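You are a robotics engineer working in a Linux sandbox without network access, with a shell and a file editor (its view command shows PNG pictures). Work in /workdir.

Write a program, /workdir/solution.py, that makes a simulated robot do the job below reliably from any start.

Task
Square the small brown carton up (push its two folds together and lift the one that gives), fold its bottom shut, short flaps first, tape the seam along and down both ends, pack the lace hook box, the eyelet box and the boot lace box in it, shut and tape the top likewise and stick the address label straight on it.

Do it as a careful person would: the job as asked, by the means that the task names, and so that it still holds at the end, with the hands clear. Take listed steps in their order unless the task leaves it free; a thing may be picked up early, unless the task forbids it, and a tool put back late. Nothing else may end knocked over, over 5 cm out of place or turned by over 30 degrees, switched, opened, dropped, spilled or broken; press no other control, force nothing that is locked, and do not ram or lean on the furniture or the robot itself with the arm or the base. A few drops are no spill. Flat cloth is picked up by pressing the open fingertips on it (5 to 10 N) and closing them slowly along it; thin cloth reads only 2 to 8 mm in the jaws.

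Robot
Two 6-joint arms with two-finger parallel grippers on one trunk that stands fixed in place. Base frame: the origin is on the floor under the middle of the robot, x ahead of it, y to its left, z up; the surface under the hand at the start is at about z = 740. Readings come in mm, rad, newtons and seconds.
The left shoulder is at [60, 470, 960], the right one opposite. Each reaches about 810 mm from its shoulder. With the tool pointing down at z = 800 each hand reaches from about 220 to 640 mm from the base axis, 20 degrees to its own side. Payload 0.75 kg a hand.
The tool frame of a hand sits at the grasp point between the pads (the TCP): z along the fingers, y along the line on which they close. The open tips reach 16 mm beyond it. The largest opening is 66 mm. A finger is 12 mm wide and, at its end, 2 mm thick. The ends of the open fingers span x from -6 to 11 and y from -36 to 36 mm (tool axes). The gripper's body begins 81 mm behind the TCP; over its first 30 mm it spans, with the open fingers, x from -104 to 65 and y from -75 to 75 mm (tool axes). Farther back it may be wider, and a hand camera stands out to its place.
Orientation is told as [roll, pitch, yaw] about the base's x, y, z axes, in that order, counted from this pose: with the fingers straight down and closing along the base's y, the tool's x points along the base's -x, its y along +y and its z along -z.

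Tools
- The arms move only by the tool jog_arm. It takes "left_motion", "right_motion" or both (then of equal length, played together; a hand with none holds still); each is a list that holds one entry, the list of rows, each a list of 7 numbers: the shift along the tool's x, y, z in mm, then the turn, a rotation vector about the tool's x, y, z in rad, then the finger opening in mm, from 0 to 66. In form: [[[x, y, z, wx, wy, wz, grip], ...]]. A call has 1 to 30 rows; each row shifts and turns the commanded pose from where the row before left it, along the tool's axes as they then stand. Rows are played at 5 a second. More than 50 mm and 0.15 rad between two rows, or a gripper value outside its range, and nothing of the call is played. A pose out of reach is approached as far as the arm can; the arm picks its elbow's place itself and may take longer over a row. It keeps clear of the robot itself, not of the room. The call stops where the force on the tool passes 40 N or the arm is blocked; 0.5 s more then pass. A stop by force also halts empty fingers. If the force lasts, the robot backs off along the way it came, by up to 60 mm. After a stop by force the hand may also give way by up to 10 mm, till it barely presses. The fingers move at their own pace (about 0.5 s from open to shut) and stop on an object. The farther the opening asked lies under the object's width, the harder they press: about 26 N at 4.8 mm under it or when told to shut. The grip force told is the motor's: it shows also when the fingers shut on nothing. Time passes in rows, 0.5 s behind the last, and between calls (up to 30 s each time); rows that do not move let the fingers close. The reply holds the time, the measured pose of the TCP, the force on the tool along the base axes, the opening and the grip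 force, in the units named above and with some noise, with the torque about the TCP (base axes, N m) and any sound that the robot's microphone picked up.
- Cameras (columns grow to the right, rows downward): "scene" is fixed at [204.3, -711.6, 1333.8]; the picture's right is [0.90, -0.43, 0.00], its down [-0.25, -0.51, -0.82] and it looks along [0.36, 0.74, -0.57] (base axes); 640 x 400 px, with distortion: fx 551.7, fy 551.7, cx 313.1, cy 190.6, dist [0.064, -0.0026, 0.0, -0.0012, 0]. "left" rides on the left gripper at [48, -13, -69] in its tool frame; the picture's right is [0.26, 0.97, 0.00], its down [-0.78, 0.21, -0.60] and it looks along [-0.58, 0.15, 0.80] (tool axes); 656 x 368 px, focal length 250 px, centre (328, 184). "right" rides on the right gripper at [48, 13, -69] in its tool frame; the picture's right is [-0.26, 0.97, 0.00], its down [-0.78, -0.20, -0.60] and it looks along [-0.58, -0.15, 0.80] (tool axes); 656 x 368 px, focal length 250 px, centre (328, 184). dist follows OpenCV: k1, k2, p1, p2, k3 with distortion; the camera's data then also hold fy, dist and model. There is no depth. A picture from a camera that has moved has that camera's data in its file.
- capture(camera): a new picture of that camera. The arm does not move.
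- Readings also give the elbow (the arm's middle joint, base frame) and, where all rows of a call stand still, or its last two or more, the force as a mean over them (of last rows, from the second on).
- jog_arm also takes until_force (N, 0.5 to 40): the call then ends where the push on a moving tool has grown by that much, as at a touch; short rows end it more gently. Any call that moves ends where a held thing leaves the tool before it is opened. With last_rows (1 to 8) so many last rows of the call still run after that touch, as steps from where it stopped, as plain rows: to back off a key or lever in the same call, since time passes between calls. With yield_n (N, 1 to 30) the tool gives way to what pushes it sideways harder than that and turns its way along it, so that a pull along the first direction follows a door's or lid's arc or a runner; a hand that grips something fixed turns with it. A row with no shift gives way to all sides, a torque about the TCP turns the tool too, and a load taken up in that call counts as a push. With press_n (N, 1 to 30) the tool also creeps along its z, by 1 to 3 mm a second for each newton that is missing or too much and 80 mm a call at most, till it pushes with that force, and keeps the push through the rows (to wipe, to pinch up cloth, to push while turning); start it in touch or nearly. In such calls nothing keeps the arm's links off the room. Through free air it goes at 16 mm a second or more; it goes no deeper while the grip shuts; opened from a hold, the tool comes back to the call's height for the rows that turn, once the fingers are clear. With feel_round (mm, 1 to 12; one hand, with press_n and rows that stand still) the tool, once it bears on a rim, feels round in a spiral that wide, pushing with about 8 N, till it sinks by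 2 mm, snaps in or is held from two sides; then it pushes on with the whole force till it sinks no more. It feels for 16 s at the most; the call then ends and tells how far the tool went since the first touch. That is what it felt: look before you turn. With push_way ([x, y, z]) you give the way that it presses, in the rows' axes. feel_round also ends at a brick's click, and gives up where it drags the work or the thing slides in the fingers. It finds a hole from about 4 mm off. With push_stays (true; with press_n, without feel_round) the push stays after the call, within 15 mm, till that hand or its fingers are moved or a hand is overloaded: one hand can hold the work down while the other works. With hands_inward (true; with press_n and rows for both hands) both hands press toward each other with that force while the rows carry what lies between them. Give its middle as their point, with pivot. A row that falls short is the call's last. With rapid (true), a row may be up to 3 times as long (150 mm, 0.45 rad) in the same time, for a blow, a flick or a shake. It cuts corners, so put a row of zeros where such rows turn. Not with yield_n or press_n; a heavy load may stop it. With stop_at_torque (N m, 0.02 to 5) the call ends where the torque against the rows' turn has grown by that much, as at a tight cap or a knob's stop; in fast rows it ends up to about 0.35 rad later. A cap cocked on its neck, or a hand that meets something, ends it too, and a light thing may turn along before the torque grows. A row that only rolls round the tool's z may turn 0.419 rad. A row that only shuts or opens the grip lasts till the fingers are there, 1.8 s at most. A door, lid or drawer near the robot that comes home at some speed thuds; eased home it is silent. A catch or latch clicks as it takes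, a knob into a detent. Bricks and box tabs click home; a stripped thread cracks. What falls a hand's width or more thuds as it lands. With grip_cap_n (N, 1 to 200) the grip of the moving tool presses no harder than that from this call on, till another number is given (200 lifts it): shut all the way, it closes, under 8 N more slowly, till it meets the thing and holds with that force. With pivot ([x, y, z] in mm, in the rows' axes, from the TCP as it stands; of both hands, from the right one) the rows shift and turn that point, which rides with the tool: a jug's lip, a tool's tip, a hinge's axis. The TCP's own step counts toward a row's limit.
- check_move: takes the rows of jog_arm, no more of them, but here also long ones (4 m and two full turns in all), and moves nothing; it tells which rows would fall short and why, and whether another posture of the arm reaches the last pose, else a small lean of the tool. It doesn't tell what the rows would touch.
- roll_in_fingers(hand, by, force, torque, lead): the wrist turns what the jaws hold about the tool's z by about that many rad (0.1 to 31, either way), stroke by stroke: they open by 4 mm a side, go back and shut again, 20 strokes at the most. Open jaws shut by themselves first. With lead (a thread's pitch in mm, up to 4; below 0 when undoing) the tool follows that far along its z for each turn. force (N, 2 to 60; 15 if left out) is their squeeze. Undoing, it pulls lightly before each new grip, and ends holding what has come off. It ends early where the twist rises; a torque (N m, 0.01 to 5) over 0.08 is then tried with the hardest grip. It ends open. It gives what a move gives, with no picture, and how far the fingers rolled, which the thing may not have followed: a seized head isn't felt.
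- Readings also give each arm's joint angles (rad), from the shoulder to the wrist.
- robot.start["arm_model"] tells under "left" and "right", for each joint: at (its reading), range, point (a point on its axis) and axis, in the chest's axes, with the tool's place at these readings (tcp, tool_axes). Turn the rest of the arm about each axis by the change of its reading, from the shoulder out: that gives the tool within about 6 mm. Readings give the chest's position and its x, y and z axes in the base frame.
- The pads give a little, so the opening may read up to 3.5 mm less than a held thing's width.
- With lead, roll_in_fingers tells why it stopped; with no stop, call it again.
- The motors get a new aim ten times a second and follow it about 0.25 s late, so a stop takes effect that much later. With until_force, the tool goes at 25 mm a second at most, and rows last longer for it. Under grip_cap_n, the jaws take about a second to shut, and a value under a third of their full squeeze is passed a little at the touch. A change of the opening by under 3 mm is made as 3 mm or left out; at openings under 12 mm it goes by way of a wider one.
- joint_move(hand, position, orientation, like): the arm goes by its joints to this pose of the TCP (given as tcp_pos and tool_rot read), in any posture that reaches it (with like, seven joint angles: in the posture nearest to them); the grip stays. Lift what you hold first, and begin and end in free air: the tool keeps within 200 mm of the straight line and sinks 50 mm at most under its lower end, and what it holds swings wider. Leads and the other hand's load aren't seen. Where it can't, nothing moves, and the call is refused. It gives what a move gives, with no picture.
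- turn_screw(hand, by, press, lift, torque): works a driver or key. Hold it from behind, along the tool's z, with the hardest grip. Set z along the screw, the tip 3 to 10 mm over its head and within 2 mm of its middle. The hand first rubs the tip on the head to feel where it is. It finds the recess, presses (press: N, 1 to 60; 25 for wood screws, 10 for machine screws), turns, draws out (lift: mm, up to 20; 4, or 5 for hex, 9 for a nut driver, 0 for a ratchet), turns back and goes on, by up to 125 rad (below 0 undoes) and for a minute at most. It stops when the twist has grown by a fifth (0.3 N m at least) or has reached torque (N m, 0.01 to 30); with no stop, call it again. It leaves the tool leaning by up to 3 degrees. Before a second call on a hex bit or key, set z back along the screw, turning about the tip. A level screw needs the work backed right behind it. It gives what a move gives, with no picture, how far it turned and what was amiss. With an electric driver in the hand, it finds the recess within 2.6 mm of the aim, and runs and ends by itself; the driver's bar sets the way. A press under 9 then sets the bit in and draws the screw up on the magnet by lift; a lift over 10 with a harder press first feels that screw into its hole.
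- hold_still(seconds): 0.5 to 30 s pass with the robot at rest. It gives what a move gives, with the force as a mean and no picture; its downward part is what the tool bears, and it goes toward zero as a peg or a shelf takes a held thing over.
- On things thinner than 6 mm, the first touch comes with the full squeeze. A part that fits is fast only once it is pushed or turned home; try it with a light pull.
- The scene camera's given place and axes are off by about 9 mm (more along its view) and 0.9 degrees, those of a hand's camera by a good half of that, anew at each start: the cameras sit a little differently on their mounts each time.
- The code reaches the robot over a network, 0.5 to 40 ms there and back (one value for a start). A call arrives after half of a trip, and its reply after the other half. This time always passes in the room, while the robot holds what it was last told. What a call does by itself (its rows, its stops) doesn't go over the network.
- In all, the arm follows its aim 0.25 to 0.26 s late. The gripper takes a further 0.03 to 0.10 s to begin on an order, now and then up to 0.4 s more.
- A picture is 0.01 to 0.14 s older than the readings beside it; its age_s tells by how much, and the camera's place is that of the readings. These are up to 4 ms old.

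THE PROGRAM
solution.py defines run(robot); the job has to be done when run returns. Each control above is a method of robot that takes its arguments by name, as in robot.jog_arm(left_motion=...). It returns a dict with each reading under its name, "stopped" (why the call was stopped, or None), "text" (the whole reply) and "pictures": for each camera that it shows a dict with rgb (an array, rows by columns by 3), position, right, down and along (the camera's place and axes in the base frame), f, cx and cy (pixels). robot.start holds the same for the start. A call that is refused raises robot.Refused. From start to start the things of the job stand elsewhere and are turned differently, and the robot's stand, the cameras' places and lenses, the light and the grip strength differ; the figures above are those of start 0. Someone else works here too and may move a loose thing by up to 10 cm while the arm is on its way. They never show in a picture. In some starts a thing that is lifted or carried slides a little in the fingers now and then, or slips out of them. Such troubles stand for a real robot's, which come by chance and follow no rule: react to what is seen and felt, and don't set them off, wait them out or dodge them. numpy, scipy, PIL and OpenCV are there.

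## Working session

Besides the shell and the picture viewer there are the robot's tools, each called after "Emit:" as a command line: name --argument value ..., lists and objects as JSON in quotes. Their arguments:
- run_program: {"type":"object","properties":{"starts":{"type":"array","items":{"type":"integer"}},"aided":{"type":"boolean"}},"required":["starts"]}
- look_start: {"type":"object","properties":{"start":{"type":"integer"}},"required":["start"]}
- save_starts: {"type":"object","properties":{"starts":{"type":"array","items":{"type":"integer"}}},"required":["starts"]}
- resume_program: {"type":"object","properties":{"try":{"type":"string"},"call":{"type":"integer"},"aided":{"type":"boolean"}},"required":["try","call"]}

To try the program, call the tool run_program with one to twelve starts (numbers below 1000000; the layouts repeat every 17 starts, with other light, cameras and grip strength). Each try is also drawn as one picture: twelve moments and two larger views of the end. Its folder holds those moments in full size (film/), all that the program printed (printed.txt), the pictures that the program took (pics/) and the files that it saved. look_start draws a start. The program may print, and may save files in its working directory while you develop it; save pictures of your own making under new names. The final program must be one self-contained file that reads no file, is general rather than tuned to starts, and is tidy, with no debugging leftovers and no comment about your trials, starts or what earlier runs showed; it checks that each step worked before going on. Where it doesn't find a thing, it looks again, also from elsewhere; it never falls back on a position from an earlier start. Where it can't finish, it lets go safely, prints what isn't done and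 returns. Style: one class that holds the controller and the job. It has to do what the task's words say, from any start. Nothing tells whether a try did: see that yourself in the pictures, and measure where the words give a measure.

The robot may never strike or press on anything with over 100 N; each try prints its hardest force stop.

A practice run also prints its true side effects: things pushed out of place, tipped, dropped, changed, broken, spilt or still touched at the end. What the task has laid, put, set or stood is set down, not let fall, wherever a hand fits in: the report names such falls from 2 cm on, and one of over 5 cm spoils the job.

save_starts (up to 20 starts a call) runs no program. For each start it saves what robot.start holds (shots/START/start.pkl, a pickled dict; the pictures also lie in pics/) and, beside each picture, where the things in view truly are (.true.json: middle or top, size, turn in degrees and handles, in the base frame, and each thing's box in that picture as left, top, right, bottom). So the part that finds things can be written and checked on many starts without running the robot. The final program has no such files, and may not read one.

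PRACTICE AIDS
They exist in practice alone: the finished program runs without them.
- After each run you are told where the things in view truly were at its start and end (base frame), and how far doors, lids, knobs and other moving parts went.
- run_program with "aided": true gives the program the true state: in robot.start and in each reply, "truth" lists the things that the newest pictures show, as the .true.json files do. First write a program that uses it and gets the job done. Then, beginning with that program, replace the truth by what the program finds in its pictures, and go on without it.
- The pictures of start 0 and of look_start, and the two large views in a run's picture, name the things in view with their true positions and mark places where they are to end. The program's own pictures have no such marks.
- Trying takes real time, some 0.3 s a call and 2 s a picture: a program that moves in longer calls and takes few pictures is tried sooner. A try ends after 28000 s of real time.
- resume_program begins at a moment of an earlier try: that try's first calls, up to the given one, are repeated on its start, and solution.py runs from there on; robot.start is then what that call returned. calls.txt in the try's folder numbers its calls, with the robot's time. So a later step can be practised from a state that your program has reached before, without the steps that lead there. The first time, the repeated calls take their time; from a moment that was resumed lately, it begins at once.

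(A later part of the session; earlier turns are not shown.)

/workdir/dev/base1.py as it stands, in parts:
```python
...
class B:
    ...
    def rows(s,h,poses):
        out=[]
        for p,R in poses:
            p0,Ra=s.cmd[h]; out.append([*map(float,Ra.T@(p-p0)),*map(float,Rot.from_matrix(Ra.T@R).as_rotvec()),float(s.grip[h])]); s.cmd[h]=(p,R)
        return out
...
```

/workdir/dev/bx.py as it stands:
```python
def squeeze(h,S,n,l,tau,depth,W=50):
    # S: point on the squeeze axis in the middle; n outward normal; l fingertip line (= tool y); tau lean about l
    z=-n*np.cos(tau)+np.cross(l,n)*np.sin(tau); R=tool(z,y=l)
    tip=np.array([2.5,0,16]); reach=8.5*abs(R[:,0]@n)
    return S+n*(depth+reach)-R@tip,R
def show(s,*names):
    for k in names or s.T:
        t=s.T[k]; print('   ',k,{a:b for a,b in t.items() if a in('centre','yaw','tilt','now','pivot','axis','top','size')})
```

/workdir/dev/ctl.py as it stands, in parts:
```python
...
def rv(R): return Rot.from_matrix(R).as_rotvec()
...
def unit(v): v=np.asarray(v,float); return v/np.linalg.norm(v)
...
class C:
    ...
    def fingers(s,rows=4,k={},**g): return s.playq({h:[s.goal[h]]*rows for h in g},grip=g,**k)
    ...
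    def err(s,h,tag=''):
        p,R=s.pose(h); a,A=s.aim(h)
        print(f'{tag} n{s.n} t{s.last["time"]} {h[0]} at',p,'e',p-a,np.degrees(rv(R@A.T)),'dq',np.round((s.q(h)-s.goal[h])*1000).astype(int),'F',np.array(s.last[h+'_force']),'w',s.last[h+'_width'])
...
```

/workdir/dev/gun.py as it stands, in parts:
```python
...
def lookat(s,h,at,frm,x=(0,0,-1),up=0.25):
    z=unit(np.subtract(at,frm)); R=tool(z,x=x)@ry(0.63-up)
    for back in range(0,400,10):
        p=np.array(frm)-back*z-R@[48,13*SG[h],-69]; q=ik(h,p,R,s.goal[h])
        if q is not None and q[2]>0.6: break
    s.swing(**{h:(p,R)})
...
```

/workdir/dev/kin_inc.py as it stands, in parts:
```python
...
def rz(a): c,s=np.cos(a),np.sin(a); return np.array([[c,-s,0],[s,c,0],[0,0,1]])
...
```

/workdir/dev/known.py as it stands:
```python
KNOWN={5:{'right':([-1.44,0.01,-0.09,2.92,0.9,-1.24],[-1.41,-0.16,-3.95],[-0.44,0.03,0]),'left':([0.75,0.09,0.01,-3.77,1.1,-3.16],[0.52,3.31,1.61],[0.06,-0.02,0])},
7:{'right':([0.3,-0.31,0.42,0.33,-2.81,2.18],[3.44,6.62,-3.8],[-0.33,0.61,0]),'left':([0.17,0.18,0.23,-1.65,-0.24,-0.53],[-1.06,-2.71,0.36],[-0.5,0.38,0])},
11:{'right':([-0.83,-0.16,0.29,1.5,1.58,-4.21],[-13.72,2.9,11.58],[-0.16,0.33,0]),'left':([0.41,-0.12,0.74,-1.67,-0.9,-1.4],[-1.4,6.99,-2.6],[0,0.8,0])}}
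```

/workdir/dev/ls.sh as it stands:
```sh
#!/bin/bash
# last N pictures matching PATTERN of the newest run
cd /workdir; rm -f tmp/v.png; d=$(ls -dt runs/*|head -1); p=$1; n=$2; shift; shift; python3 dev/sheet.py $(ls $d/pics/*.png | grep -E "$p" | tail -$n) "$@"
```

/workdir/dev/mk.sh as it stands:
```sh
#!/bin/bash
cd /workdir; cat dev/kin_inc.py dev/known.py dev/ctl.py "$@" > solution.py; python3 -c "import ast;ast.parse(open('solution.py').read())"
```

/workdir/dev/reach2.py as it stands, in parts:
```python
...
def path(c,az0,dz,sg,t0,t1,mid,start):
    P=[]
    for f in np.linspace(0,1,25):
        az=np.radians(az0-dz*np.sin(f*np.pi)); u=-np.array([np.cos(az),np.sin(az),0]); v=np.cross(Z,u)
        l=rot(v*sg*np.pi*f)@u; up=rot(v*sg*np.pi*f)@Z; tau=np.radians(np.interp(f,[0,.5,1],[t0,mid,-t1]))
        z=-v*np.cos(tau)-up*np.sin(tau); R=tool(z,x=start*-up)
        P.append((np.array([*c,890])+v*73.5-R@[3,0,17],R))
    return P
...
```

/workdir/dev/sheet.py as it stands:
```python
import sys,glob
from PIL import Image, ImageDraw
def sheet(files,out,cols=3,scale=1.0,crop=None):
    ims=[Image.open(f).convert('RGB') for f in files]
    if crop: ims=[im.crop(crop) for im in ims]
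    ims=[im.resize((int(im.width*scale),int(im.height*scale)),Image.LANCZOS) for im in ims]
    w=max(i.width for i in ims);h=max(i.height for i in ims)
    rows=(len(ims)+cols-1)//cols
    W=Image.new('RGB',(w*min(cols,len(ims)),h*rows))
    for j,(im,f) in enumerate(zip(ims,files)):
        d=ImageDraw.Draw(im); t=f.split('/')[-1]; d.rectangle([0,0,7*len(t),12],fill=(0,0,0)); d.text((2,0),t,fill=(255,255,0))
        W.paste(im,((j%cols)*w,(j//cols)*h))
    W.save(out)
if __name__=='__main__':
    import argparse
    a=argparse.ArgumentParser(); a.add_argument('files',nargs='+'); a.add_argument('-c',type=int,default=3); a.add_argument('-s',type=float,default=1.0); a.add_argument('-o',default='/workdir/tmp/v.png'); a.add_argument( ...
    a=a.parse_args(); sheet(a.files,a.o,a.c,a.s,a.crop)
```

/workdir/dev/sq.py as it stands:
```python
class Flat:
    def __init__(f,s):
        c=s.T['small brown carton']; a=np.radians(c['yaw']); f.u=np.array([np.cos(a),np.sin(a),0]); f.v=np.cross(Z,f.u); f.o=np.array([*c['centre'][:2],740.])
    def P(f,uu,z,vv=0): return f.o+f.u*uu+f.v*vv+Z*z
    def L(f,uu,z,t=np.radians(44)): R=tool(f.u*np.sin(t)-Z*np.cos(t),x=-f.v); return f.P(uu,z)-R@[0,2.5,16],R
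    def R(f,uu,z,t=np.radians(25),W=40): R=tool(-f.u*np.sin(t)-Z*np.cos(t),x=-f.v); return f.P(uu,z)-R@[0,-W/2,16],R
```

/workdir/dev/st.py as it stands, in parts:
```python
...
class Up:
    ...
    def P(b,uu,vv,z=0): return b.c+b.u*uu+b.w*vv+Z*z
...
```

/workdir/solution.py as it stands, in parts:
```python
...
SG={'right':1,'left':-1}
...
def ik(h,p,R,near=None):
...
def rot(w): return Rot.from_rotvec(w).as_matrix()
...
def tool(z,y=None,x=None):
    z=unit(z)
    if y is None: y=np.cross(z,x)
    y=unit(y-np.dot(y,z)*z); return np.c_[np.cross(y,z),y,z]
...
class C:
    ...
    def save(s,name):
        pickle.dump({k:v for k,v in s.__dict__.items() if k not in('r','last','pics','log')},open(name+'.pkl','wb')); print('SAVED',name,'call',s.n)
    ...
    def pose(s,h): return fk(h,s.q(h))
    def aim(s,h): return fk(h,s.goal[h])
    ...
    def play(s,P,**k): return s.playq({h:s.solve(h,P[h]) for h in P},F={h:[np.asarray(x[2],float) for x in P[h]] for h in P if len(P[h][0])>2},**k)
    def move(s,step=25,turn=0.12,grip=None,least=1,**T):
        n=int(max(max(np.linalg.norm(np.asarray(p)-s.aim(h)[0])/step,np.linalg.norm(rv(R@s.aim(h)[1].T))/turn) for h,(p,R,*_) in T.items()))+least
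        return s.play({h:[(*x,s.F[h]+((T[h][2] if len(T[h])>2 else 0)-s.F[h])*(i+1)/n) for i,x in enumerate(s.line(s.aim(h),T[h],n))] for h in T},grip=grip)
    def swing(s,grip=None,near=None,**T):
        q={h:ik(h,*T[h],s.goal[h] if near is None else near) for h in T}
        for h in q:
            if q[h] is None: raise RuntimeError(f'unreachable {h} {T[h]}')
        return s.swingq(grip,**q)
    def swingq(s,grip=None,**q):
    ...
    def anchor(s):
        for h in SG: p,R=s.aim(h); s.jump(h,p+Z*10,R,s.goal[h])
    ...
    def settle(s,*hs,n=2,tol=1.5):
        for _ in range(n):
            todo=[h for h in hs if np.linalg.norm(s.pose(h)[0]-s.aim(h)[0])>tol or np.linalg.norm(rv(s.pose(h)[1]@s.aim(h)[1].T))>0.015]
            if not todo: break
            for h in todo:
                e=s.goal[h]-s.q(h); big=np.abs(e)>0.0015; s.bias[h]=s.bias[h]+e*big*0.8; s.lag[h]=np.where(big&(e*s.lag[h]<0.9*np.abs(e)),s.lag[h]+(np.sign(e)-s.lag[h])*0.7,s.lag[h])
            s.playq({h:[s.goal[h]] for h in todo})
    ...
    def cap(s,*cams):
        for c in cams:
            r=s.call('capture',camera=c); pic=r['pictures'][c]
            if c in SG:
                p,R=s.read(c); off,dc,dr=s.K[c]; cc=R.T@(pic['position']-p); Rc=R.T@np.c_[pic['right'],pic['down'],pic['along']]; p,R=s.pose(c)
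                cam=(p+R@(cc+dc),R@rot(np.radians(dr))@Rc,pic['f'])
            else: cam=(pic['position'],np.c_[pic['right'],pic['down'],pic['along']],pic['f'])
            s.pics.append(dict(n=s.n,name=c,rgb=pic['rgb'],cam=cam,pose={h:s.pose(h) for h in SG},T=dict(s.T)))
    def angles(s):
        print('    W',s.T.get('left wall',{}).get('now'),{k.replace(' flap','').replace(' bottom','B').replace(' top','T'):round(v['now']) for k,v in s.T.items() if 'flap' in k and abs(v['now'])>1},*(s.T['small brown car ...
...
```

View /workdir/start0/pics/000_scene.png

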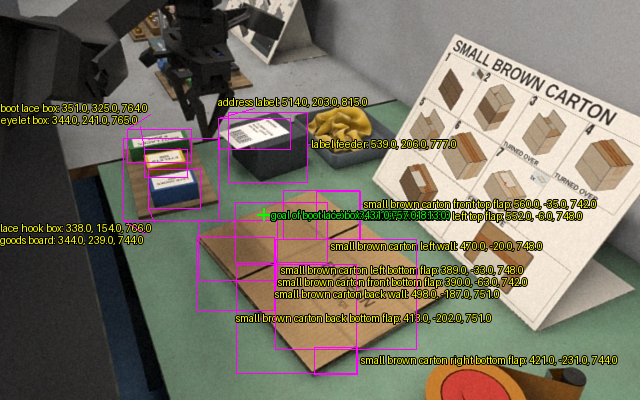

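```bash
cd /workdir; cat > dev/fl.py <<'EOF'
def flipposes(piv,az0,c1,az1,f,lift,gap=0,N=18,D=35,sg=1):
    az=az0+(az1-az0)*f-np.radians(12)*np.sin(f*np.pi); u=-np.array([np.cos(az),np.sin(az),0]); v=np.cross(Z,u); T=rot(v*sg*np.pi*f); up=T@Z
    h=max(-(T@(u*a+Z*z))[2] for a in(-103.5,103.5) for z in(-71-D,103.5-D)); c=np.r_[piv[:2]+(np.array(c1)-piv[:2])*f,740+h+lift]
    tau=np.radians(np.interp(f,[0,.5,1],[10,0,-10])); R=tool(-v*np.cos(tau)-up*np.sin(tau),x=sg*up); k=R[:,0]@v
    el=np.radians(10); L=tool(v*np.cos(el)-Z*np.sin(el),x=-Z)
    return dict(right=(c+v*(73.5+gap)-R@[3,0,17]+v*5*abs(k),R,-v*N),left=(c-v*(73.5+gap)-L@[3,0,17]-v*.8,L,v*N))
def flip(s,c1,az1,N=18):
    b=Up(s); piv=b.P(0,0,-65); az0=np.arctan2(-b.u[1],-b.u[0]); az1=np.radians(az1)
    def both(f,lift,gap=0,N=N): return flipposes(piv,az0,c1,az1,f,lift,gap,N)
    def look(t):
        s.cap('scene'); print(t,s.n,np.array(s.last['left_force']),np.array(s.last['right_force']),*(s.pose(h)[0]-s.aim(h)[0] for h in ('left','right'))); s.angles()
    T=both(0,0,25,0); s.swing(right=(T['right'][0]+Z*130,T['right'][1]),grip=dict(left=0,right=56),near=np.array([0,0,0,0,1,0])); s.swingq(left=ik('left',T['left'][0]+Z*90,T['left'][1],np.array([0,0,0,0,-1,0])))
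    s.move(**T); s.settle('left','right')
    s.move(**both(0,0,1,0),step=8); s.move(**both(0,0),least=4); look('squeeze'); s.move(**both(0,22),step=5); look('lift')
    for f0,f1 in ((0,.12),(.12,.25),(.25,.5),(.5,.75),(.75,1)):
        T=[both(f,22) for f in np.linspace(f0,f1,int((f1-f0)*40)+2)[1:]]; s.play({h:[t[h] for t in T] for h in SG}); look(f1)
    s.move(**both(1,-1),step=4); look('down'); s.move(**both(1,-1,0,0),least=3); T=both(1,0,30,0); s.move(**T,step=10); s.move(**{h:(p+Z*150,R) for h,(p,R,F) in T.items()}); look('free')
EOF
cat > dev/e26.py <<'EOF'
def job(robot,box):
    s=C(robot,state='/workdir/runs/046_start5/a.pkl'); box.append(s); s.anchor(); s.cap('scene')
    flip(s,(354,-186),35); s.save('a')
EOF
dev/mk.sh dev/sq.py dev/bx.py dev/st.py dev/gun.py dev/fl.py dev/e26.py
cat > tmp/t.py <<'EOF'
import sys; sys.path.insert(0,'/workdir')
from solution import *
for sg in (1,):
  q={'left':np.array([0,0,0,0,-1,0]),'right':np.array([0,0,0,0,1,0])}
  for f in np.linspace(0,1,11):
    T=flipposes(np.array([354,-186,846.]),np.radians(37),(354,-186),np.radians(35),f,22)
    o=[]
    for h in q:
        n=ik(h,*T[h][:2],q[h]); 
        if n is not None: q[h]=n
        o.append(None if n is None else np.degrees(n).round())
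    print(round(f,1),T['right'][0],o)
EOF
python3 tmp/t.py
```

```text
0.0 [ 409.1 -259.2  868. ] [array([ 74.,  43.,  96.,  31., -43., -20.]), array([  7.,  48.,  88.,  61., 103.,  38.])]
0.1 [ 404.1 -262.5  894.2] [array([ 72.,  39.,  99.,  23., -40., -16.]), array([  5.,  42.,  96.,  65., 101.,  20.])]
0.2 [ 399.6 -265.   907.6] [array([ 69.,  36., 100.,  15., -37., -10.]), array([  3.,  39., 101.,  69., 100.,   1.])]
0.3 [ 396.2 -266.7  907. ] [array([ 68.,  36., 100.,   7., -37.,  -5.]), array([  3.,  39., 104.,  72., 100., -19.])]
0.4 [ 394.1 -267.4  892.4] [array([ 66.,  38., 100.,   2., -39.,  -1.]), array([  3.,  42., 104.,  73., 101., -40.])]
0.5 [ 393.6 -267.5  865.5] [array([ 66.,  42., 100.,  -0., -42.,   0.]), array([  3.,  47., 102.,  72., 101., -60.])]
0.6 [ 394.5 -267.1  882.7] [array([ 66.,  40., 100.,   1., -40.,  -0.]), array([  3.,  45., 101.,  70., 102., -76.])]
0.7 [ 396.6 -266.   888.5] [array([ 67.,  39., 100.,   5., -39.,  -3.]), array([  4.,  44.,  98.,  68., 103., -91.])]
0.8 [ 399.5 -264.4  882.1] [array([ 69.,  40., 100.,  11., -41.,  -7.]), array([   5.,   45.,   95.,   65.,  103., -108.])]
0.9 [ 402.7 -262.4  864.2] [array([ 71.,  44.,  98.,  18., -43., -11.]), array([   5.,   47.,   92.,   63.,  102., -126.])]
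1.0 [ 406.  -260.2  836.4] [array([ 73.,  48.,  96.,  25., -46., -14.]), array([   6.,   51.,   90.,   61.,  100., -146.])]
```

Emit:
resume_program --try "046_start5" --call 247 --aided true

```text
start 5: the program ran to its end; ended at 448 s after 28 calls; force stops 0; side effects: none; picture: runs/051_start5/film.png
truly, at the start (base frame, mm): small brown carton middle [405.0, -157.0, 742.0], turned -93.0 degrees; lace hook box middle [316.0, 203.0, 766.0], turned -86.0 degrees; small brown carton inside top [361.0, -155.0, 813.0], turned -93.0 degrees; eyelet box middle [321.0, 117.0, 765.0], turned -86.0 degrees; boot lace box middle [327.0, 33.0, 764.0], turned -86.0 degrees; address label middle [461.0, 171.0, 815.0], turned -101.0 degrees; small brown carton back wall middle [398.0, -297.0, 751.0], turned to 178.0 degrees (shut 90.0, open 0.0); small brown carton left wall middle [407.0, -127.0, 748.0], turned to 2.0 degrees (shut 90.0, open 0.0); small brown carton left bottom flap middle [325.0, -122.0, 748.0], turned to 0.0 degrees (shut 90.0, open 0.0); small brown carton front bottom flap middle [319.0, -152.0, 742.0], turned to 0.0 degrees (shut 90.0, open 0.0); small brown carton back bottom flap middle [312.0, -292.0, 751.0], turned to 0.0 degrees (shut 90.0, open 0.0); small brown carton right wall middle [396.0, -327.0, 744.0], turned to 2.0 degrees (shut 90.0, open 0.0); small brown carton right bottom flap middle [314.0, -322.0, 744.0], turned to -0.0 degrees (shut 90.0, open 0.0); small brown carton left top flap middle [489.0, -131.0, 748.0], turned to 0.0 degrees (shut 90.0, open 0.0); small brown carton front top flap middle [492.0, -162.0, 742.0], turned to 0.0 degrees (shut 90.0, open 0.0); small brown carton back top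 flap middle [484.0, -301.0, 751.0], turned to 0.0 degrees (shut 90.0, open 0.0)
truly, at the end (base frame, mm): small brown carton middle [311.0, -132.0, 792.0], turned 35.0 degrees; lace hook box middle [316.0, 203.0, 766.0], turned -86.0 degrees; eyelet box middle [321.0, 117.0, 765.0], turned -86.0 degrees; address label middle [461.0, 171.0, 815.0], turned -101.0 degrees; small brown carton front top flap middle [311.0, -132.0, 879.0], turned to -0.0 degrees (shut 90.0, open 0.0); small brown carton back top flap middle [397.0, -247.0, 879.0], turned to 0.3 degrees (shut 90.0, open 0.0); small brown carton right top flap middle [437.0, -131.0, 875.0], turned to 0.1 degrees (shut 90.0, open 0.0); small brown carton back wall middle [397.0, -248.0, 792.0], turned to 91.4 degrees (shut 90.0, open 0.0); small brown carton left top flap middle [271.0, -249.0, 875.0], turned to -0.0 degrees (shut 90.0, open 0.0); small brown carton right wall middle [437.0, -131.0, 792.0], turned to 88.6 degrees (shut 90.0, open 0.0); small brown carton left wall middle [271.0, -249.0, 792.0], turned to 88.6 degrees (shut 90.0, open 0.0); small brown carton front bottom flap middle [332.0, -161.0, 742.0], turned to 90.3 degrees (shut 90.0, open 0.0); small brown carton back bottom flap middle [377.0, -219.0, 742.0], turned to 90.1 degrees (shut 90.0, open 0.0); small brown carton right bottom flap middle [409.0, -152.0, 746.0], turned to 89.9 degrees (shut 90.0, open 0.0); goods board middle [321.0, 119.0, 744.0], turned -86.0 degrees; red tape gun middle [479.0, -553.0, 769.0], turned -14.0 degrees
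truly, parts that move: small brown carton back wall turns from 90 (shut) to 0 (open) degrees: 178 at the start, 91.4 to 178 on the way, 91.4 at the end; small brown carton left wall turns from 90 (shut) to 0 (open) degrees: 2 at the start, 2 to 88.6 on the way, 88.6 at the end; small brown carton left bottom flap turns from 90 (shut) to 0 (open) degrees: 0 at the start, 0 to 90 on the way, 90 at the end; small brown carton front bottom flap turns from 90 (shut) to 0 (open) degrees: 0 at the start, 0 to 90.3 on the way, 90.3 at the end; small brown carton back bottom flap turns from 90 (shut) to 0 (open) degrees: 0 at the start, 0 to 90.3 on the way, 90.1 at the end; small brown carton right wall turns from 90 (shut) to 0 (open) degrees: 2 at the start, 2 to 88.6 on the way, 88.6 at the end; small brown carton right bottom flap turns from 90 (shut) to 0 (open) degrees: -0 at the start, -0 to 90 on the way, 89.9 at the end; small brown carton left top flap turns from 90 (shut) to 0 (open) degrees: 0 at the start, 0 to 0 on the way, -0 at the end
squeeze 257 [-15.3  29.8   6.4] [ 15.4 -12.5  -6.4] [ 2.2  0.9 -2.2] [ 0.8 -2.7  0.1]
    W 88.6 {'leftB': 90, 'frontB': 90, 'backB': 90, 'rightB': 90, 'frontT': 5} [314.0, -129.0, 861.0] -143.0 90
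lift 259 [ -3.4  -4.3 -12.6] [19.4 -8.5 -7.2] [ 2.2  1.6 -5.6] [ 0.6 -2.1  0.7]
    W 88.6 {'leftB': 90, 'frontB': 90, 'backB': 90, 'rightB': 90, 'frontT': 5} [314.0, -129.0, 880.0] -143.0 88
0.12 261 [ -2.3  -4.1 -10.6] [ 18.  -10.2  -6.6] [ 2.4  1.1 -5.3] [ 0.9 -2.7 -0.8]
    W 88.6 {'leftB': 90, 'frontB': 90, 'backB': 90, 'rightB': 90, 'frontT': 5} [315.0, -129.0, 911.0] -148.0 89
0.25 263 [-0.9  0.3 -9.8] [ 17.5 -11.4  -7.3] [ 2.7  0.7 -5.8] [ 0.9 -2.9 -1.7]
    W 88.6 {'leftB': 90, 'frontB': 90, 'backB': 90, 'rightB': 90, 'frontT': 5} [315.0, -129.0, 920.0] -152.0 89
0.5 265 [-12.1  21.5   5.9] [ -4.7 -11.4   6.7] [ 1.   0.6 -1.5] [ 1.  -2.8  0.1]
    W 88.6 {'leftB': 90, 'frontB': 90, 'backB': 90, 'rightB': 90, 'frontT': 5} [312.0, -129.0, 870.0] 161.0 91
0.75 267 [-6.1 14.5  4.2] [ -3.9 -12.4   3.3] [ 1.9  1.  -1. ] [ 1.4 -2.4  2.6]
    W 88.6 {'leftB': 90, 'frontB': 90, 'backB': 90, 'rightB': 90} [312.0, -130.0, 878.0] 28.0 91
1 269 [-10.3  23.8   7.5] [ -2.3 -13.1   6.1] [ 1.5 -0.3  1.5] [ 0.3 -3.6 -0.6]
    W 88.6 {'leftB': 90, 'frontB': 90, 'backB': 90, 'rightB': 90} [311.0, -132.0, 821.0] 35.0 93
  !! 270 ['the left forearm leant on something, up to 6 N']
down 271 [-12.3  26.9  11.3] [ -3.  -16.2  10.3] [ 0.5 -0.9  4.8] [ 0.1 -4.   0.9]
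    W 88.6 {'leftB': 90, 'frontB': 90, 'backB': 90, 'rightB': 90} [310.0, -132.0, 801.0] 36.0 94
  !! 272 ['the left forearm leant on something, up to 9 N']
  !! 273 ['the left forearm leant on something, up to 10 N']
  !! 274 ['the left forearm leant on something, up to 4 N']
free 275 [ 0.4  1.6 -8.9] [-2.1  1.4 -7. ] [ 0.4  1.3 -3.2] [-0.3 -1.3  1.2]
    W 88.6 {'leftB': 90, 'frontB': 90, 'backB': 90, 'rightB': 90} [311.0, -132.0, 792.0] 35.0 90
SAVED a call 275
```

```bash
cd /workdir; dev/ls.sh scene 6 -c 3 -s 0.8; ls runs/051_start5/film
```

```text
00_414s.png
01_414s.png
02_415s.png
03_429s.png
04_430s.png
05_432s.png
06_436s.png
07_439s.png
08_442s.png
09_443s.png
10_448s.png
11_448s.png
```

View /workdir/tmp/v.png

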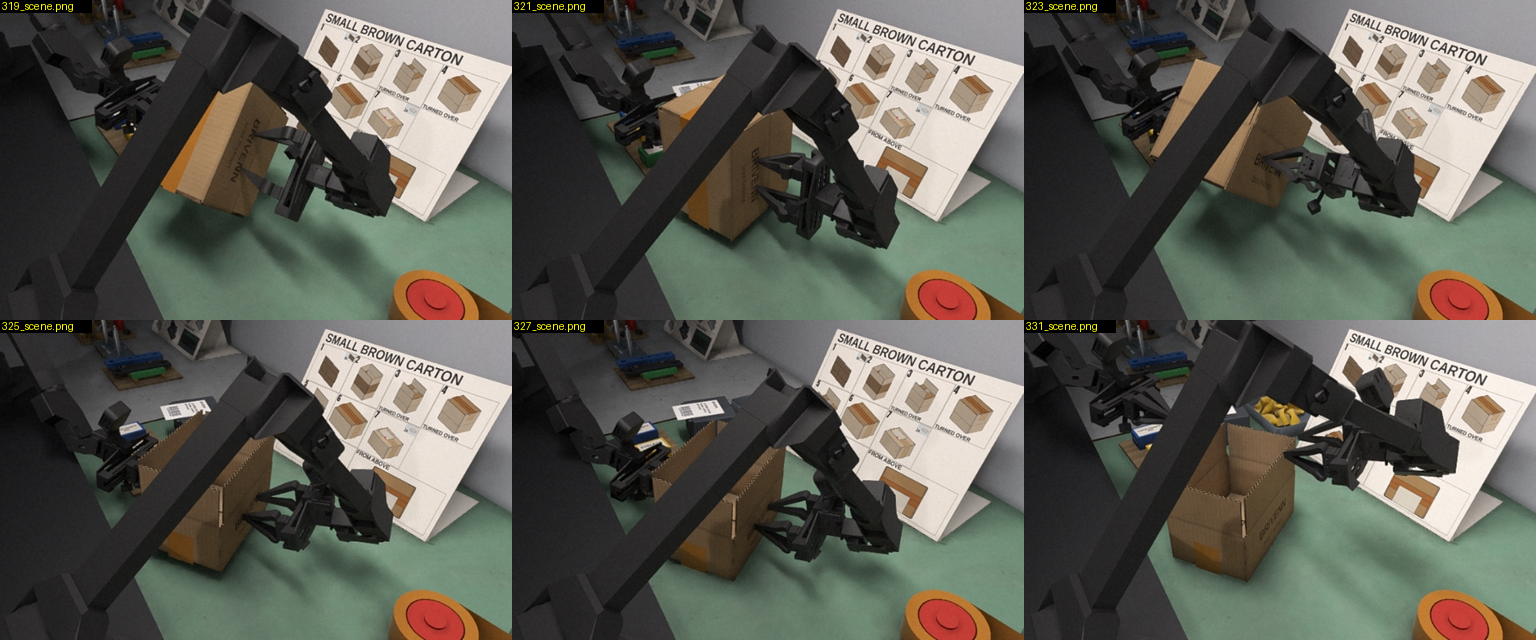

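View /workdir/runs/051_start5/film.png

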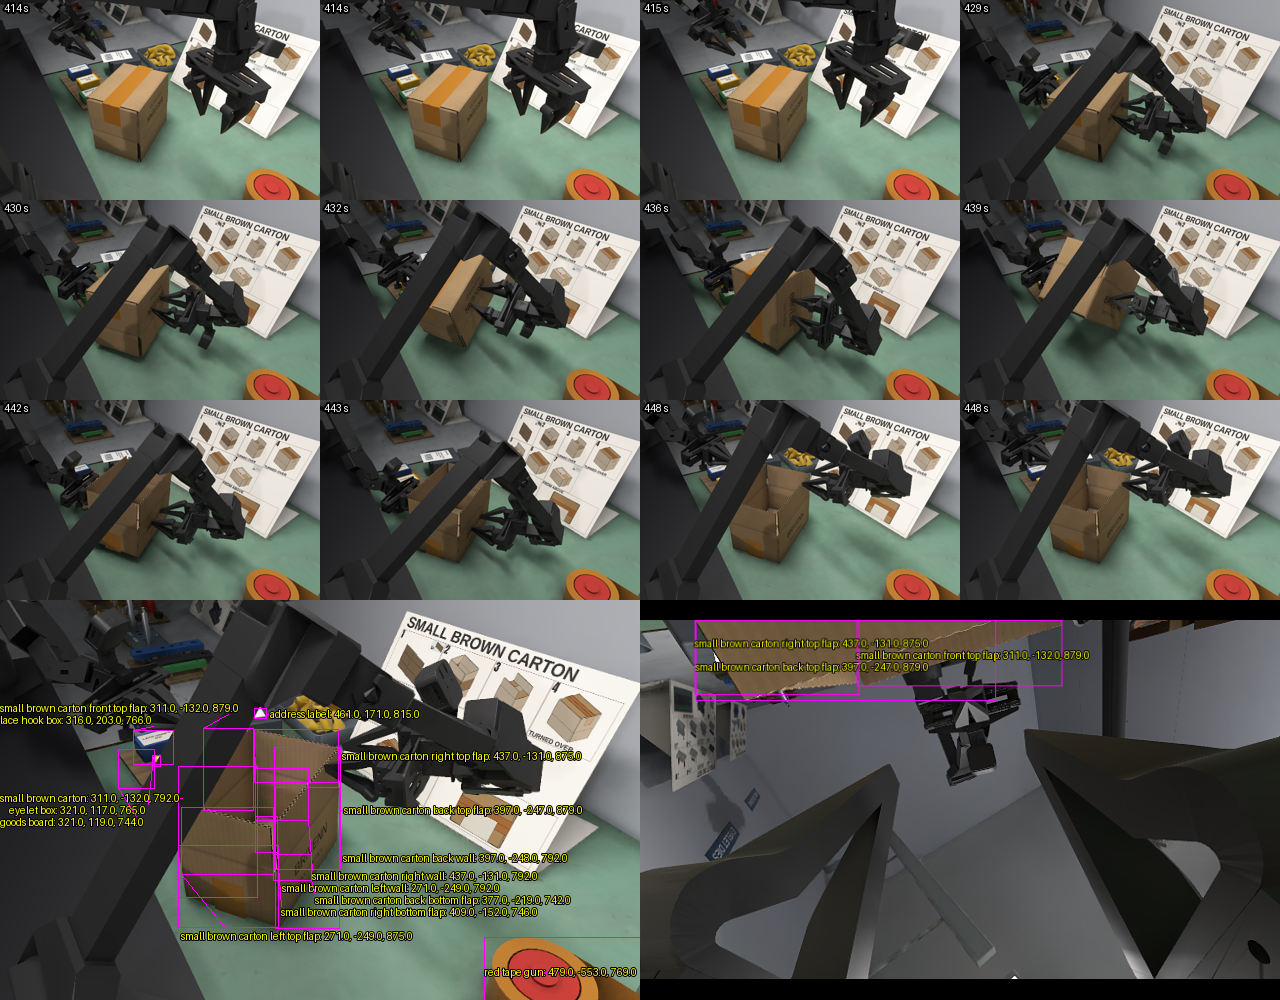

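```bash
cd /workdir; cat > dev/lay.py <<'EOF'
import json,glob,pickle
L={}
for i in range(17):
    T={}
    for f in glob.glob(f'/workdir/shots/{i}/pics/*.true.json')+glob.glob(f'/workdir/shots/{i}/*.true.json'):
        d=json.load(open(f))
        for t in (d if isinstance(d,list) else d.get('things',[])): T[t['name'].replace('small brown carton ','')]=t
    L[i]=T
if __name__=='__main__':
    for i,T in L.items():
        print(i,' | '.join(f"{k[:5]} {T[k]['centre'][0]:.0f},{T[k]['centre'][1]:.0f},{T[k]['yaw']:.0f}" if k in T else k[:5]+' -' for k in ('small brown carton','goods board','lace hook box','eyelet box','boot lace box','label feeder','red tape gun')))
    print({k for T in L.values() for k in T})
EOF
python3 dev/lay.py
cat > dev/e27.py <<'EOF'
def job(robot,box):
    s=C(robot,state='/workdir/runs/051_start5/a.pkl'); box.append(s)
    R=tool([1,-.3,-.35],x=-Z); s.swing(left=(np.array([480,250,1000.]),R))
    p0,Ra=s.cmd['left']
    for y in (200,50):
      for zw in (800,820,840,860,900,950,1000):
        z=unit([.57,-.82,-.176]); R=tool(z,x=-Z); rows=[]; p,A=p0,Ra
        xs=list(range(300,99,-10))
        for x in xs:
            n=np.array([x,y,zw])+z*200; rows.append([*map(float,A.T@(n-p)),*map(float,rv(A.T@R)),0.]); p,A=n,R
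        t=robot.check_move(left_motion=[rows])['text']; print(y,zw,t[:150].replace('\n',' '))
    lookat(s,'left',(100,-100,800),(450,150,1100),up=0.1); s.cap('left')
EOF
dev/mk.sh dev/sq.py dev/bx.py dev/st.py dev/gun.py dev/fl.py dev/e27.py
```

```text
0 small 475,-49,-81 | goods 344,239,86 | lace  338,154,86 | eyele 344,241,86 | boot  351,325,86 | label 539,206,-82 | red t -
1 small 367,-154,-81 | goods 346,185,-95 | lace  353,270,-95 | eyele 346,183,-95 | boot  338,99,-95 | label 531,174,-81 | red t -
2 small 422,-148,-95 | goods 365,217,98 | lace  377,133,98 | eyele 365,219,98 | boot  353,303,98 | label 541,87,-82 | red t -
3 small 440,-278,-76 | goods 324,207,88 | lace  321,122,88 | eyele 324,209,88 | boot  326,293,88 | label 558,33,-90 | red t -
4 small 396,-182,-97 | goods 307,98,83 | lace  296,14,83 | eyele 308,100,83 | boot  318,183,83 | label 489,104,-105 | red t -
5 small 405,-157,-93 | goods - | lace  316,203,-86 | eyele 321,117,-86 | boot  327,33,-86 | label - | red t -
6 small 361,-193,-65 | goods 386,282,-85 | lace  379,367,-85 | eyele 386,280,-85 | boot  393,196,-85 | label 560,169,-88 | red t -
7 small 440,-61,-93 | goods 327,233,-87 | lace  322,318,-87 | eyele 327,231,-87 | boot  331,147,-87 | label - | red t -
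8 small 395,-104,-88 | goods 327,245,-94 | lace  332,330,-94 | eyele 327,243,-94 | boot  322,160,-94 | label 502,159,-108 | red t -
9 small 448,-231,-125 | goods 327,222,91 | lace  329,137,91 | eyele 327,224,91 | boot  324,308,91 | label 545,160,-110 | red t -
10 small 380,-164,-114 | goods 328,112,-91 | lace  329,197,-91 | eyele 328,110,-91 | boot  327,26,-91 | label 490,201,-79 | red t -
11 small 418,-100,-90 | goods 374,202,87 | lace  369,117,87 | eyele 374,204,86 | boot  379,288,86 | label 548,220,-90 | red t -
12 small 468,-200,-90 | goods 393,135,-90 | lace  393,220,-90 | eyele 393,133,-90 | boot  393,49,-90 | label 598,120,-90 | red t -
13 small 395,-118,-76 | goods 344,166,-89 | lace  342,251,-89 | eyele 344,164,-89 | boot  345,80,-89 | label 498,232,-94 | red t -
14 small 426,-173,-108 | goods 328,106,91 | lace  329,21,91 | eyele 328,108,91 | boot  327,192,91 | label 548,162,-82 | red t -
15 small 452,-219,-62 | goods 385,229,-87 | lace  380,314,-87 | eyele 385,227,-87 | boot  389,144,-87 | label 558,77,-79 | red t -
16 small 407,-247,-100 | goods 385,16,-77 | lace  366,99,-77 | eyele 385,14,-77 | boot  404,-68,-77 | label - | red t -
{'right wall', 'boot lace box', 'back wall', 'left wall', 'left top flap', 'back top flap', 'address label', 'back bottom flap', 'small brown carton', 'front bottom flap', 'left bottom flap', 'inside', 'goods board', 'label feeder', 'lace hook box', 'eyelet box', 'right bottom flap', 'front top flap', 'right top flap'}
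```

Emit:
resume_program --try "051_start5" --call 275 --aided true

```text
start 5: the program ran to its end; ended at 457 s after 17 calls; force stops 0; side effects: none; picture: runs/052_start5/film.png
truly, at the start (base frame, mm): small brown carton middle [405.0, -157.0, 742.0], turned -93.0 degrees; lace hook box middle [316.0, 203.0, 766.0], turned -86.0 degrees; small brown carton inside top [361.0, -155.0, 813.0], turned -93.0 degrees; eyelet box middle [321.0, 117.0, 765.0], turned -86.0 degrees; boot lace box middle [327.0, 33.0, 764.0], turned -86.0 degrees; address label middle [461.0, 171.0, 815.0], turned -101.0 degrees; small brown carton back wall middle [398.0, -297.0, 751.0], turned to 178.0 degrees (shut 90.0, open 0.0); small brown carton left wall middle [407.0, -127.0, 748.0], turned to 2.0 degrees (shut 90.0, open 0.0); small brown carton left bottom flap middle [325.0, -122.0, 748.0], turned to 0.0 degrees (shut 90.0, open 0.0); small brown carton front bottom flap middle [319.0, -152.0, 742.0], turned to 0.0 degrees (shut 90.0, open 0.0); small brown carton back bottom flap middle [312.0, -292.0, 751.0], turned to 0.0 degrees (shut 90.0, open 0.0); small brown carton right wall middle [396.0, -327.0, 744.0], turned to 2.0 degrees (shut 90.0, open 0.0); small brown carton right bottom flap middle [314.0, -322.0, 744.0], turned to -0.0 degrees (shut 90.0, open 0.0); small brown carton left top flap middle [489.0, -131.0, 748.0], turned to 0.0 degrees (shut 90.0, open 0.0); small brown carton front top flap middle [492.0, -162.0, 742.0], turned to 0.0 degrees (shut 90.0, open 0.0); small brown carton back top flap middle [484.0, -301.0, 751.0], turned to 0.0 degrees (shut 90.0, open 0.0)
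truly, at the end (base frame, mm): small brown carton middle [311.0, -132.0, 792.0], turned 35.0 degrees; lace hook box middle [316.0, 203.0, 766.0], turned -86.0 degrees; eyelet box middle [321.0, 117.0, 765.0], turned -86.0 degrees; boot lace box middle [326.0, 34.0, 764.0], turned -86.0 degrees; address label middle [461.0, 171.0, 815.0], turned -101.0 degrees; small brown carton back top flap middle [397.0, -247.0, 879.0], turned to 0.3 degrees (shut 90.0, open 0.0); small brown carton right top flap middle [437.0, -131.0, 875.0], turned to 0.1 degrees (shut 90.0, open 0.0); small brown carton back wall middle [397.0, -248.0, 792.0], turned to 91.4 degrees (shut 90.0, open 0.0); small brown carton left top flap middle [271.0, -249.0, 875.0], turned to -0.0 degrees (shut 90.0, open 0.0); small brown carton front top flap middle [311.0, -132.0, 879.0], turned to -0.0 degrees (shut 90.0, open 0.0); small brown carton right wall middle [437.0, -131.0, 792.0], turned to 88.6 degrees (shut 90.0, open 0.0); small brown carton left wall middle [271.0, -249.0, 792.0], turned to 88.6 degrees (shut 90.0, open 0.0); small brown carton back bottom flap middle [377.0, -219.0, 742.0], turned to 90.1 degrees (shut 90.0, open 0.0); small brown carton right bottom flap middle [409.0, -152.0, 746.0], turned to 89.9 degrees (shut 90.0, open 0.0); small brown carton left bottom flap middle [300.0, -228.0, 746.0], turned to 89.9 degrees (shut 90.0, open 0.0); small brown carton front bottom flap middle [332.0, -161.0, 742.0], turned to 90.3 degrees (shut 90.0, open 0.0)
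truly, parts that move: small brown carton back wall turns from 90 (shut) to 0 (open) degrees: 178 at the start, 91.4 to 178 on the way, 91.4 at the end; small brown carton left wall turns from 90 (shut) to 0 (open) degrees: 2 at the start, 2 to 88.6 on the way, 88.6 at the end; small brown carton left bottom flap turns from 90 (shut) to 0 (open) degrees: 0 at the start, 0 to 89.9 on the way, 89.9 at the end; small brown carton front bottom flap turns from 90 (shut) to 0 (open) degrees: 0 at the start, 0 to 90.3 on the way, 90.3 at the end; small brown carton back bottom flap turns from 90 (shut) to 0 (open) degrees: 0 at the start, 0 to 90.3 on the way, 90.1 at the end; small brown carton right wall turns from 90 (shut) to 0 (open) degrees: 2 at the start, 2 to 88.6 on the way, 88.6 at the end; small brown carton right bottom flap turns from 90 (shut) to 0 (open) degrees: -0 at the start, -0 to 90 on the way, 89.9 at the end; small brown carton left top flap turns from 90 (shut) to 0 (open) degrees: 0 at the start, 0 to 0 on the way, -0 at the end
200 800 left hand would fall short: row 11, 12, 13, 14, 15, 16, 17, 18, 19, 20, 21 (row 11: the arm would meet the robot's body; short by 12.0 mm and 0.0 rad;
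200 820 left hand would fall short: row 11, 12, 13, 14, 15, 16, 17, 18, 19, 20, 21 (row 11: the arm would meet the robot's body; short by 8.0 mm and 0.0 rad; 
200 840 left hand would fall short: row 11, 12, 13, 14, 15, 16, 17, 18, 19, 20, 21 (row 11: the arm would meet the robot's body; short by 6.0 mm and 0.0 rad; 
200 860 left hand would fall short: row 13, 14, 15, 16, 17, 18, 19, 20, 21 (row 13: the arm would meet the robot's body; short by 4.0 mm and 0.0 rad; no clear
200 900 left hand would fall short: row 18, 19, 20, 21 (row 18: the arm would meet the robot's body; short by 11.0 mm and 0.0 rad; no clear posture reaches th
200 950 every row is in reach
200 1000 every row is in reach
50 800 left hand would fall short: row 9, 10, 11, 12, 13, 14, 15, 16, 17, 18, 19, 20, 21 (row 9: the arm would meet the robot's body; short by 5.0 mm and 0.0
50 820 left hand would fall short: row 11, 12, 13, 14, 15, 16, 17, 18, 19, 20, 21 (row 11: the arm would meet the robot's body; short by 11.0 mm and 0.0 rad;
50 840 left hand would fall short: row 11, 12, 13, 14, 15, 16, 17, 18, 19, 20, 21 (row 11: the arm would meet the robot's body; short by 6.0 mm and 0.0 rad; 
50 860 left hand would fall short: row 13, 14, 15, 16, 17, 18, 19, 20, 21 (row 13: the arm would meet the robot's body; short by 4.0 mm and 0.0 rad; no clear
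50 900 left hand would fall short: row 18, 19, 20, 21 (row 18: the arm would meet the robot's body; short by 10.0 mm and 0.0 rad; no clear posture reaches th
50 950 every row is in reach
50 1000 every row is in reach
```

```bash
cd /workdir; dev/ls.sh left 1 -c 1 -s 1.3; cat dev/reach2.py | head -50
```

```text
exec(open('dev/kin_inc.py').read()); exec(open('dev/known.py').read()); exec(open('dev/ctl.py').read())
def path(c,az0,dz,sg,t0,t1,mid,start):
    P=[]
    for f in np.linspace(0,1,25):
        az=np.radians(az0-dz*np.sin(f*np.pi)); u=-np.array([np.cos(az),np.sin(az),0]); v=np.cross(Z,u)
        l=rot(v*sg*np.pi*f)@u; up=rot(v*sg*np.pi*f)@Z; tau=np.radians(np.interp(f,[0,.5,1],[t0,mid,-t1]))
        z=-v*np.cos(tau)-up*np.sin(tau); R=tool(z,x=start*-up)
        P.append((np.array([*c,890])+v*73.5-R@[3,0,17],R))
    return P
for c in ((354,-188),(340,-160)):
 for dz in (0,20,35):
  for sg in (1,-1):
   for start in (1,-1):
    best=None
    for mid in (-25,0,25):
      for near in ([0,0,0,0,1,0],[0,0,0,0,-1,0]):
        q=np.array(near,float);Q=[]
        for p,R in path(c,35,dz,sg,35,35,mid,start):
            q=ik('right',p,R,q)
            if q is None: break
            Q.append(q)
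        if q is None: continue
        Q=np.array(Q)
        if np.abs(np.diff(Q,axis=0)).max()>.7: continue
        mg=min((Q-LO).min(),(HI-Q).min())
        if best is None or mg>best[0]: best=(mg,mid,Q)
    if best: print(c,dz,sg,start,'margin',round(np.degrees(best[0])),'mid',best[1],np.degrees(best[2][0]).round(),np.degrees(best[2][12]).round(),np.degrees(best[2][-1]).round())
```

View /workdir/tmp/v.png

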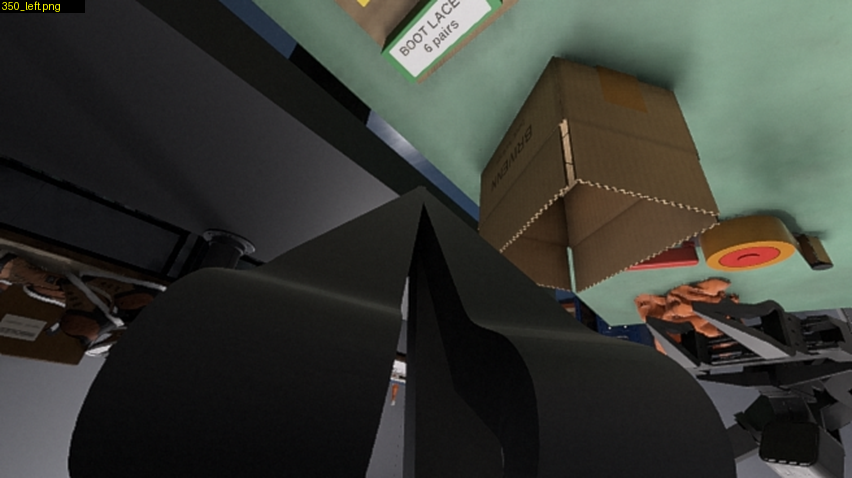

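```bash
cd /workdir; cat > dev/pk.py <<'EOF'
def upright(s):
    b=Up(s,True); b.c=b.c; return b
def heading(d,th):
    th=np.radians(th); return tool(d*np.sin(th)-Z*np.cos(th),x=-d*np.cos(th)-Z*np.sin(th))
def good(s,name):
    t=s.T[name]; a=np.radians(t['yaw']+90); d=np.array([np.cos(a),np.sin(a),0]); d*=np.sign(d[0]); return np.array(t['centre'],float),d,sorted(t['size'])
def pick(s,h,name,th,off):
    c,d,(H,W,L)=good(s,name); R=heading(d,th); p=c+d*off+Z*(H/2+4)
    s.swing(**{h:(p+Z*90,R)},grip={h:66}); s.cap(h); c,d,_=good(s,name); R=heading(d,th); p=c+d*off+Z*(H/2+4)
    s.move(**{h:(p+Z*25,R)}); s.settle(h); s.move(**{h:(p,R)},step=8); s.settle(h); s.fingers(**{h:0}); s.err(h,name); F0=s.last[h+'_force'][2]
    p,R=s.pose(h); G=np.c_[d,np.cross(Z,d),Z]; held=(G.T@(p-c),G.T@R)
    s.move(**{h:(p+Z*70,R)},step=15); s.err(h); s.cap(h); print(s.T[name]['centre'],s.T[name]['tilt']); return held
def carry(held,c,d,psi=0):
    G=rot(d*np.radians(psi))@np.c_[d,np.cross(Z,d),Z]; return np.asarray(c)+G@held[0],G@held[1]
def relay(s,name,xy,az):
    held=pick(s,'left',name,20,0); H=min(s.T[name]['size']); d=rz(np.radians(az))[:,0]; p,R=carry(held,[*xy,740+H/2],d)
    s.move(left=(p+Z*80,R)); s.move(left=(p+Z*10,R)); s.settle('left'); s.move(left=(p,R),step=4); s.fingers(left=66); s.move(left=(p+Z*120,R)); s.swing(left=(np.array([330,200,950.]),R)); s.cap('scene')
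def pack(s,name,th,off,uu,vv,z,psi):
    held=pick(s,'right',name,th,off); b=upright(s); H,W,L=sorted(s.T[name]['size']); d=b.v*np.sign(b.v[1]); e=np.cross(Z,d); c=b.c*[1,1,0]; B=np.c_[d,e,Z]
    def at(uu,vv,z,psi): return carry(held,c+e*uu+d*vv+Z*(z+H/2),d,psi)
    def look(t): s.cap('right'); s.err('right',t); print('   good',B.T@(np.array(s.T[name]['centre'])-c),s.T[name]['tilt'],'box',B.T@(upright(s).c-b.c)); s.angles()
    p,R=s.aim('right'); s.move(right=(np.r_[p[:2],990],R)); s.move(right=at(uu/3,0,935,0)); s.settle('right'); s.move(right=at(uu/3,vv/2,870,0),step=15); s.move(right=at(uu,vv,max(z+10,810),psi),step=10); s.settle('right'); look('high')
    for dz in (20,10,3): s.move(right=at(uu,vv,z+dz,psi),step=5); look(dz)
    s.fingers(right=W+10); look('open'); s.move(right=at(uu,vv,810,psi),step=10); s.move(right=at(uu/3,vv/2,870,0),step=15); s.move(right=at(0,0,960,0)); look('out')
EOF
cat > dev/e28.py <<'EOF'
def job(robot,box):
    s=C(robot,state='/workdir/runs/051_start5/a.pkl'); box.append(s)
    p,R=s.aim('left'); s.move(left=(p+Z*60,R)); s.swingq(left=ik('left',np.array([330,200,950.]),heading(np.array([1,0,0.]),20)))
    p,R=s.aim('right'); s.move(right=(p+Z*60,R)); s.swing(right=(np.array([330,-330,1020.]),heading(np.array([1,0,0.]),20)))
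    s.cap('scene'); print(upright(s).c)
    relay(s,'lace hook box',(290,-50),0); s.save('a')
    pack(s,'lace hook box',24,20,31,17,747,10); s.save('b')
EOF
dev/mk.sh dev/sq.py dev/bx.py dev/st.py dev/gun.py dev/fl.py dev/pk.py dev/e28.py
```

```text
(no output)
```

Emit:
resume_program --try "051_start5" --call 275 --aided true

```text
start 5: the program ran to its end; ended at 489 s after 29 calls; force stops 1, the hardest at 40 N; side effects: findings is still touched; findings left top is still touched; findings back top is still touched; findings front top is still touched; picture: runs/053_start5/film.png
truly, at the start (base frame, mm): small brown carton middle [405.0, -157.0, 742.0], turned -93.0 degrees; lace hook box middle [316.0, 203.0, 766.0], turned -86.0 degrees; small brown carton inside top [361.0, -155.0, 813.0], turned -93.0 degrees; eyelet box middle [321.0, 117.0, 765.0], turned -86.0 degrees; boot lace box middle [327.0, 33.0, 764.0], turned -86.0 degrees; address label middle [461.0, 171.0, 815.0], turned -101.0 degrees; small brown carton back wall middle [398.0, -297.0, 751.0], turned to 178.0 degrees (shut 90.0, open 0.0); small brown carton left wall middle [407.0, -127.0, 748.0], turned to 2.0 degrees (shut 90.0, open 0.0); small brown carton left bottom flap middle [325.0, -122.0, 748.0], turned to 0.0 degrees (shut 90.0, open 0.0); small brown carton front bottom flap middle [319.0, -152.0, 742.0], turned to 0.0 degrees (shut 90.0, open 0.0); small brown carton back bottom flap middle [312.0, -292.0, 751.0], turned to 0.0 degrees (shut 90.0, open 0.0); small brown carton right wall middle [396.0, -327.0, 744.0], turned to 2.0 degrees (shut 90.0, open 0.0); small brown carton right bottom flap middle [314.0, -322.0, 744.0],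 turned to -0.0 degrees (shut 90.0, open 0.0); small brown carton left top flap middle [489.0, -131.0, 748.0], turned to 0.0 degrees (shut 90.0, open 0.0); small brown carton front top flap middle [492.0, -162.0, 742.0], turned to 0.0 degrees (shut 90.0, open 0.0); small brown carton back top flap middle [484.0, -301.0, 751.0], turned to 0.0 degrees (shut 90.0, open 0.0)
truly, at the end (base frame, mm): small brown carton middle [296.0, -108.0, 772.0], turned 32.0 degrees; lace hook box middle [288.0, -55.0, 757.0], turned -90.0 degrees; eyelet box middle [321.0, 117.0, 765.0], turned -86.0 degrees; boot lace box middle [326.0, 34.0, 764.0], turned -86.0 degrees; address label middle [461.0, 171.0, 815.0], turned -101.0 degrees; small brown carton front top flap middle [265.0, -59.0, 834.0], turned to 21.7 degrees (shut 90.0, open 0.0); small brown carton right top flap middle [372.0, -36.0, 880.0], turned to 0.1 degrees (shut 90.0, open 0.0); small brown carton front bottom flap middle [328.0, -161.0, 769.0], turned to 90.3 degrees (shut 90.0, open 0.0); small brown carton back top flap middle [310.0, -126.0, 941.0], turned to -5.7 degrees (shut 90.0, open 0.0); small brown carton back bottom flap middle [354.0, -197.0, 826.0], turned to 90.1 degrees (shut 90.0, open 0.0); small brown carton back wall middle [345.0, -182.0, 886.0], turned to 91.4 degrees (shut 90.0, open 0.0); small brown carton left top flap middle [201.0, -143.0, 880.0], turned to 2.2 degrees (shut 90.0, open 0.0); small brown carton left wall middle [234.0, -199.0, 829.0], turned to 88.6 degrees (shut 90.0, open 0.0); goods board middle [321.0, 119.0, 744.0], turned -86.0 degrees; label feeder middle [486.0, 167.0, 777.0], turned -101.0 degrees; polishing cloth middle [671.0, 188.0, 761.0], its own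 corners [[624.0, 144.0, 745.0], [671.0, 98.0, 745.0], [729.0, 233.0, 745.0], [609.0, 202.0, 752.0]], 22% lying open
truly, parts that move: small brown carton back wall turns from 90 (shut) to 0 (open) degrees: 178 at the start, 91.4 to 178 on the way, 91.4 at the end; small brown carton left wall turns from 90 (shut) to 0 (open) degrees: 2 at the start, 2 to 88.6 on the way, 88.6 at the end; small brown carton left bottom flap turns from 90 (shut) to 0 (open) degrees: 0 at the start, 0 to 0 on the way, 0 at the end; small brown carton front bottom flap turns from 90 (shut) to 0 (open) degrees: 0 at the start, 0 to 90.3 on the way, 90.3 at the end; small brown carton back bottom flap turns from 90 (shut) to 0 (open) degrees: 0 at the start, 0 to 90.1 on the way, 90.1 at the end; small brown carton right wall turns from 90 (shut) to 0 (open) degrees: 2 at the start, 2 to 88.6 on the way, 88.6 at the end; small brown carton right bottom flap turns from 90 (shut) to 0 (open) degrees: -0 at the start, -0 to 89.9 on the way, 89.9 at the end; small brown carton left top flap turns from 90 (shut) to 0 (open) degrees: 0 at the start, 0 to 2.2 on the way, 2.2 at the end
[ 353.5 -189.8  842. ]
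lace hook box n287 t467.0 l at [317.1 204.1 787.3] e [ 1.1  1.1 -0.2] [-0.2  0.1 -0.1] dq [-6 -1  2  2 -6 -8] F [-0.1  0.1  7.4] w 49.5
 n288 t468.5 l at [317.1 206.3 853.9] e [ 0.1  2.2 -3.4] [0.4 0.5 0.2] dq [-5  8  1  5  0 -5] F [ -1.7   0.8 -11.2] w 49.5
[316.0, 201.0, 833.0] 1
SAVED a call 298
  !! 304 ['stopped in row 4 (right hand): the force on the tool passed its limit at 40 N (the readings are from after the stop); the commanded pose is now the measured one']
ERR STOPPED stopped in row 4 (right hand): the force on the tool passed its limit at 40 N (the readings are from after the stop); the commanded pose is now the measured one
```

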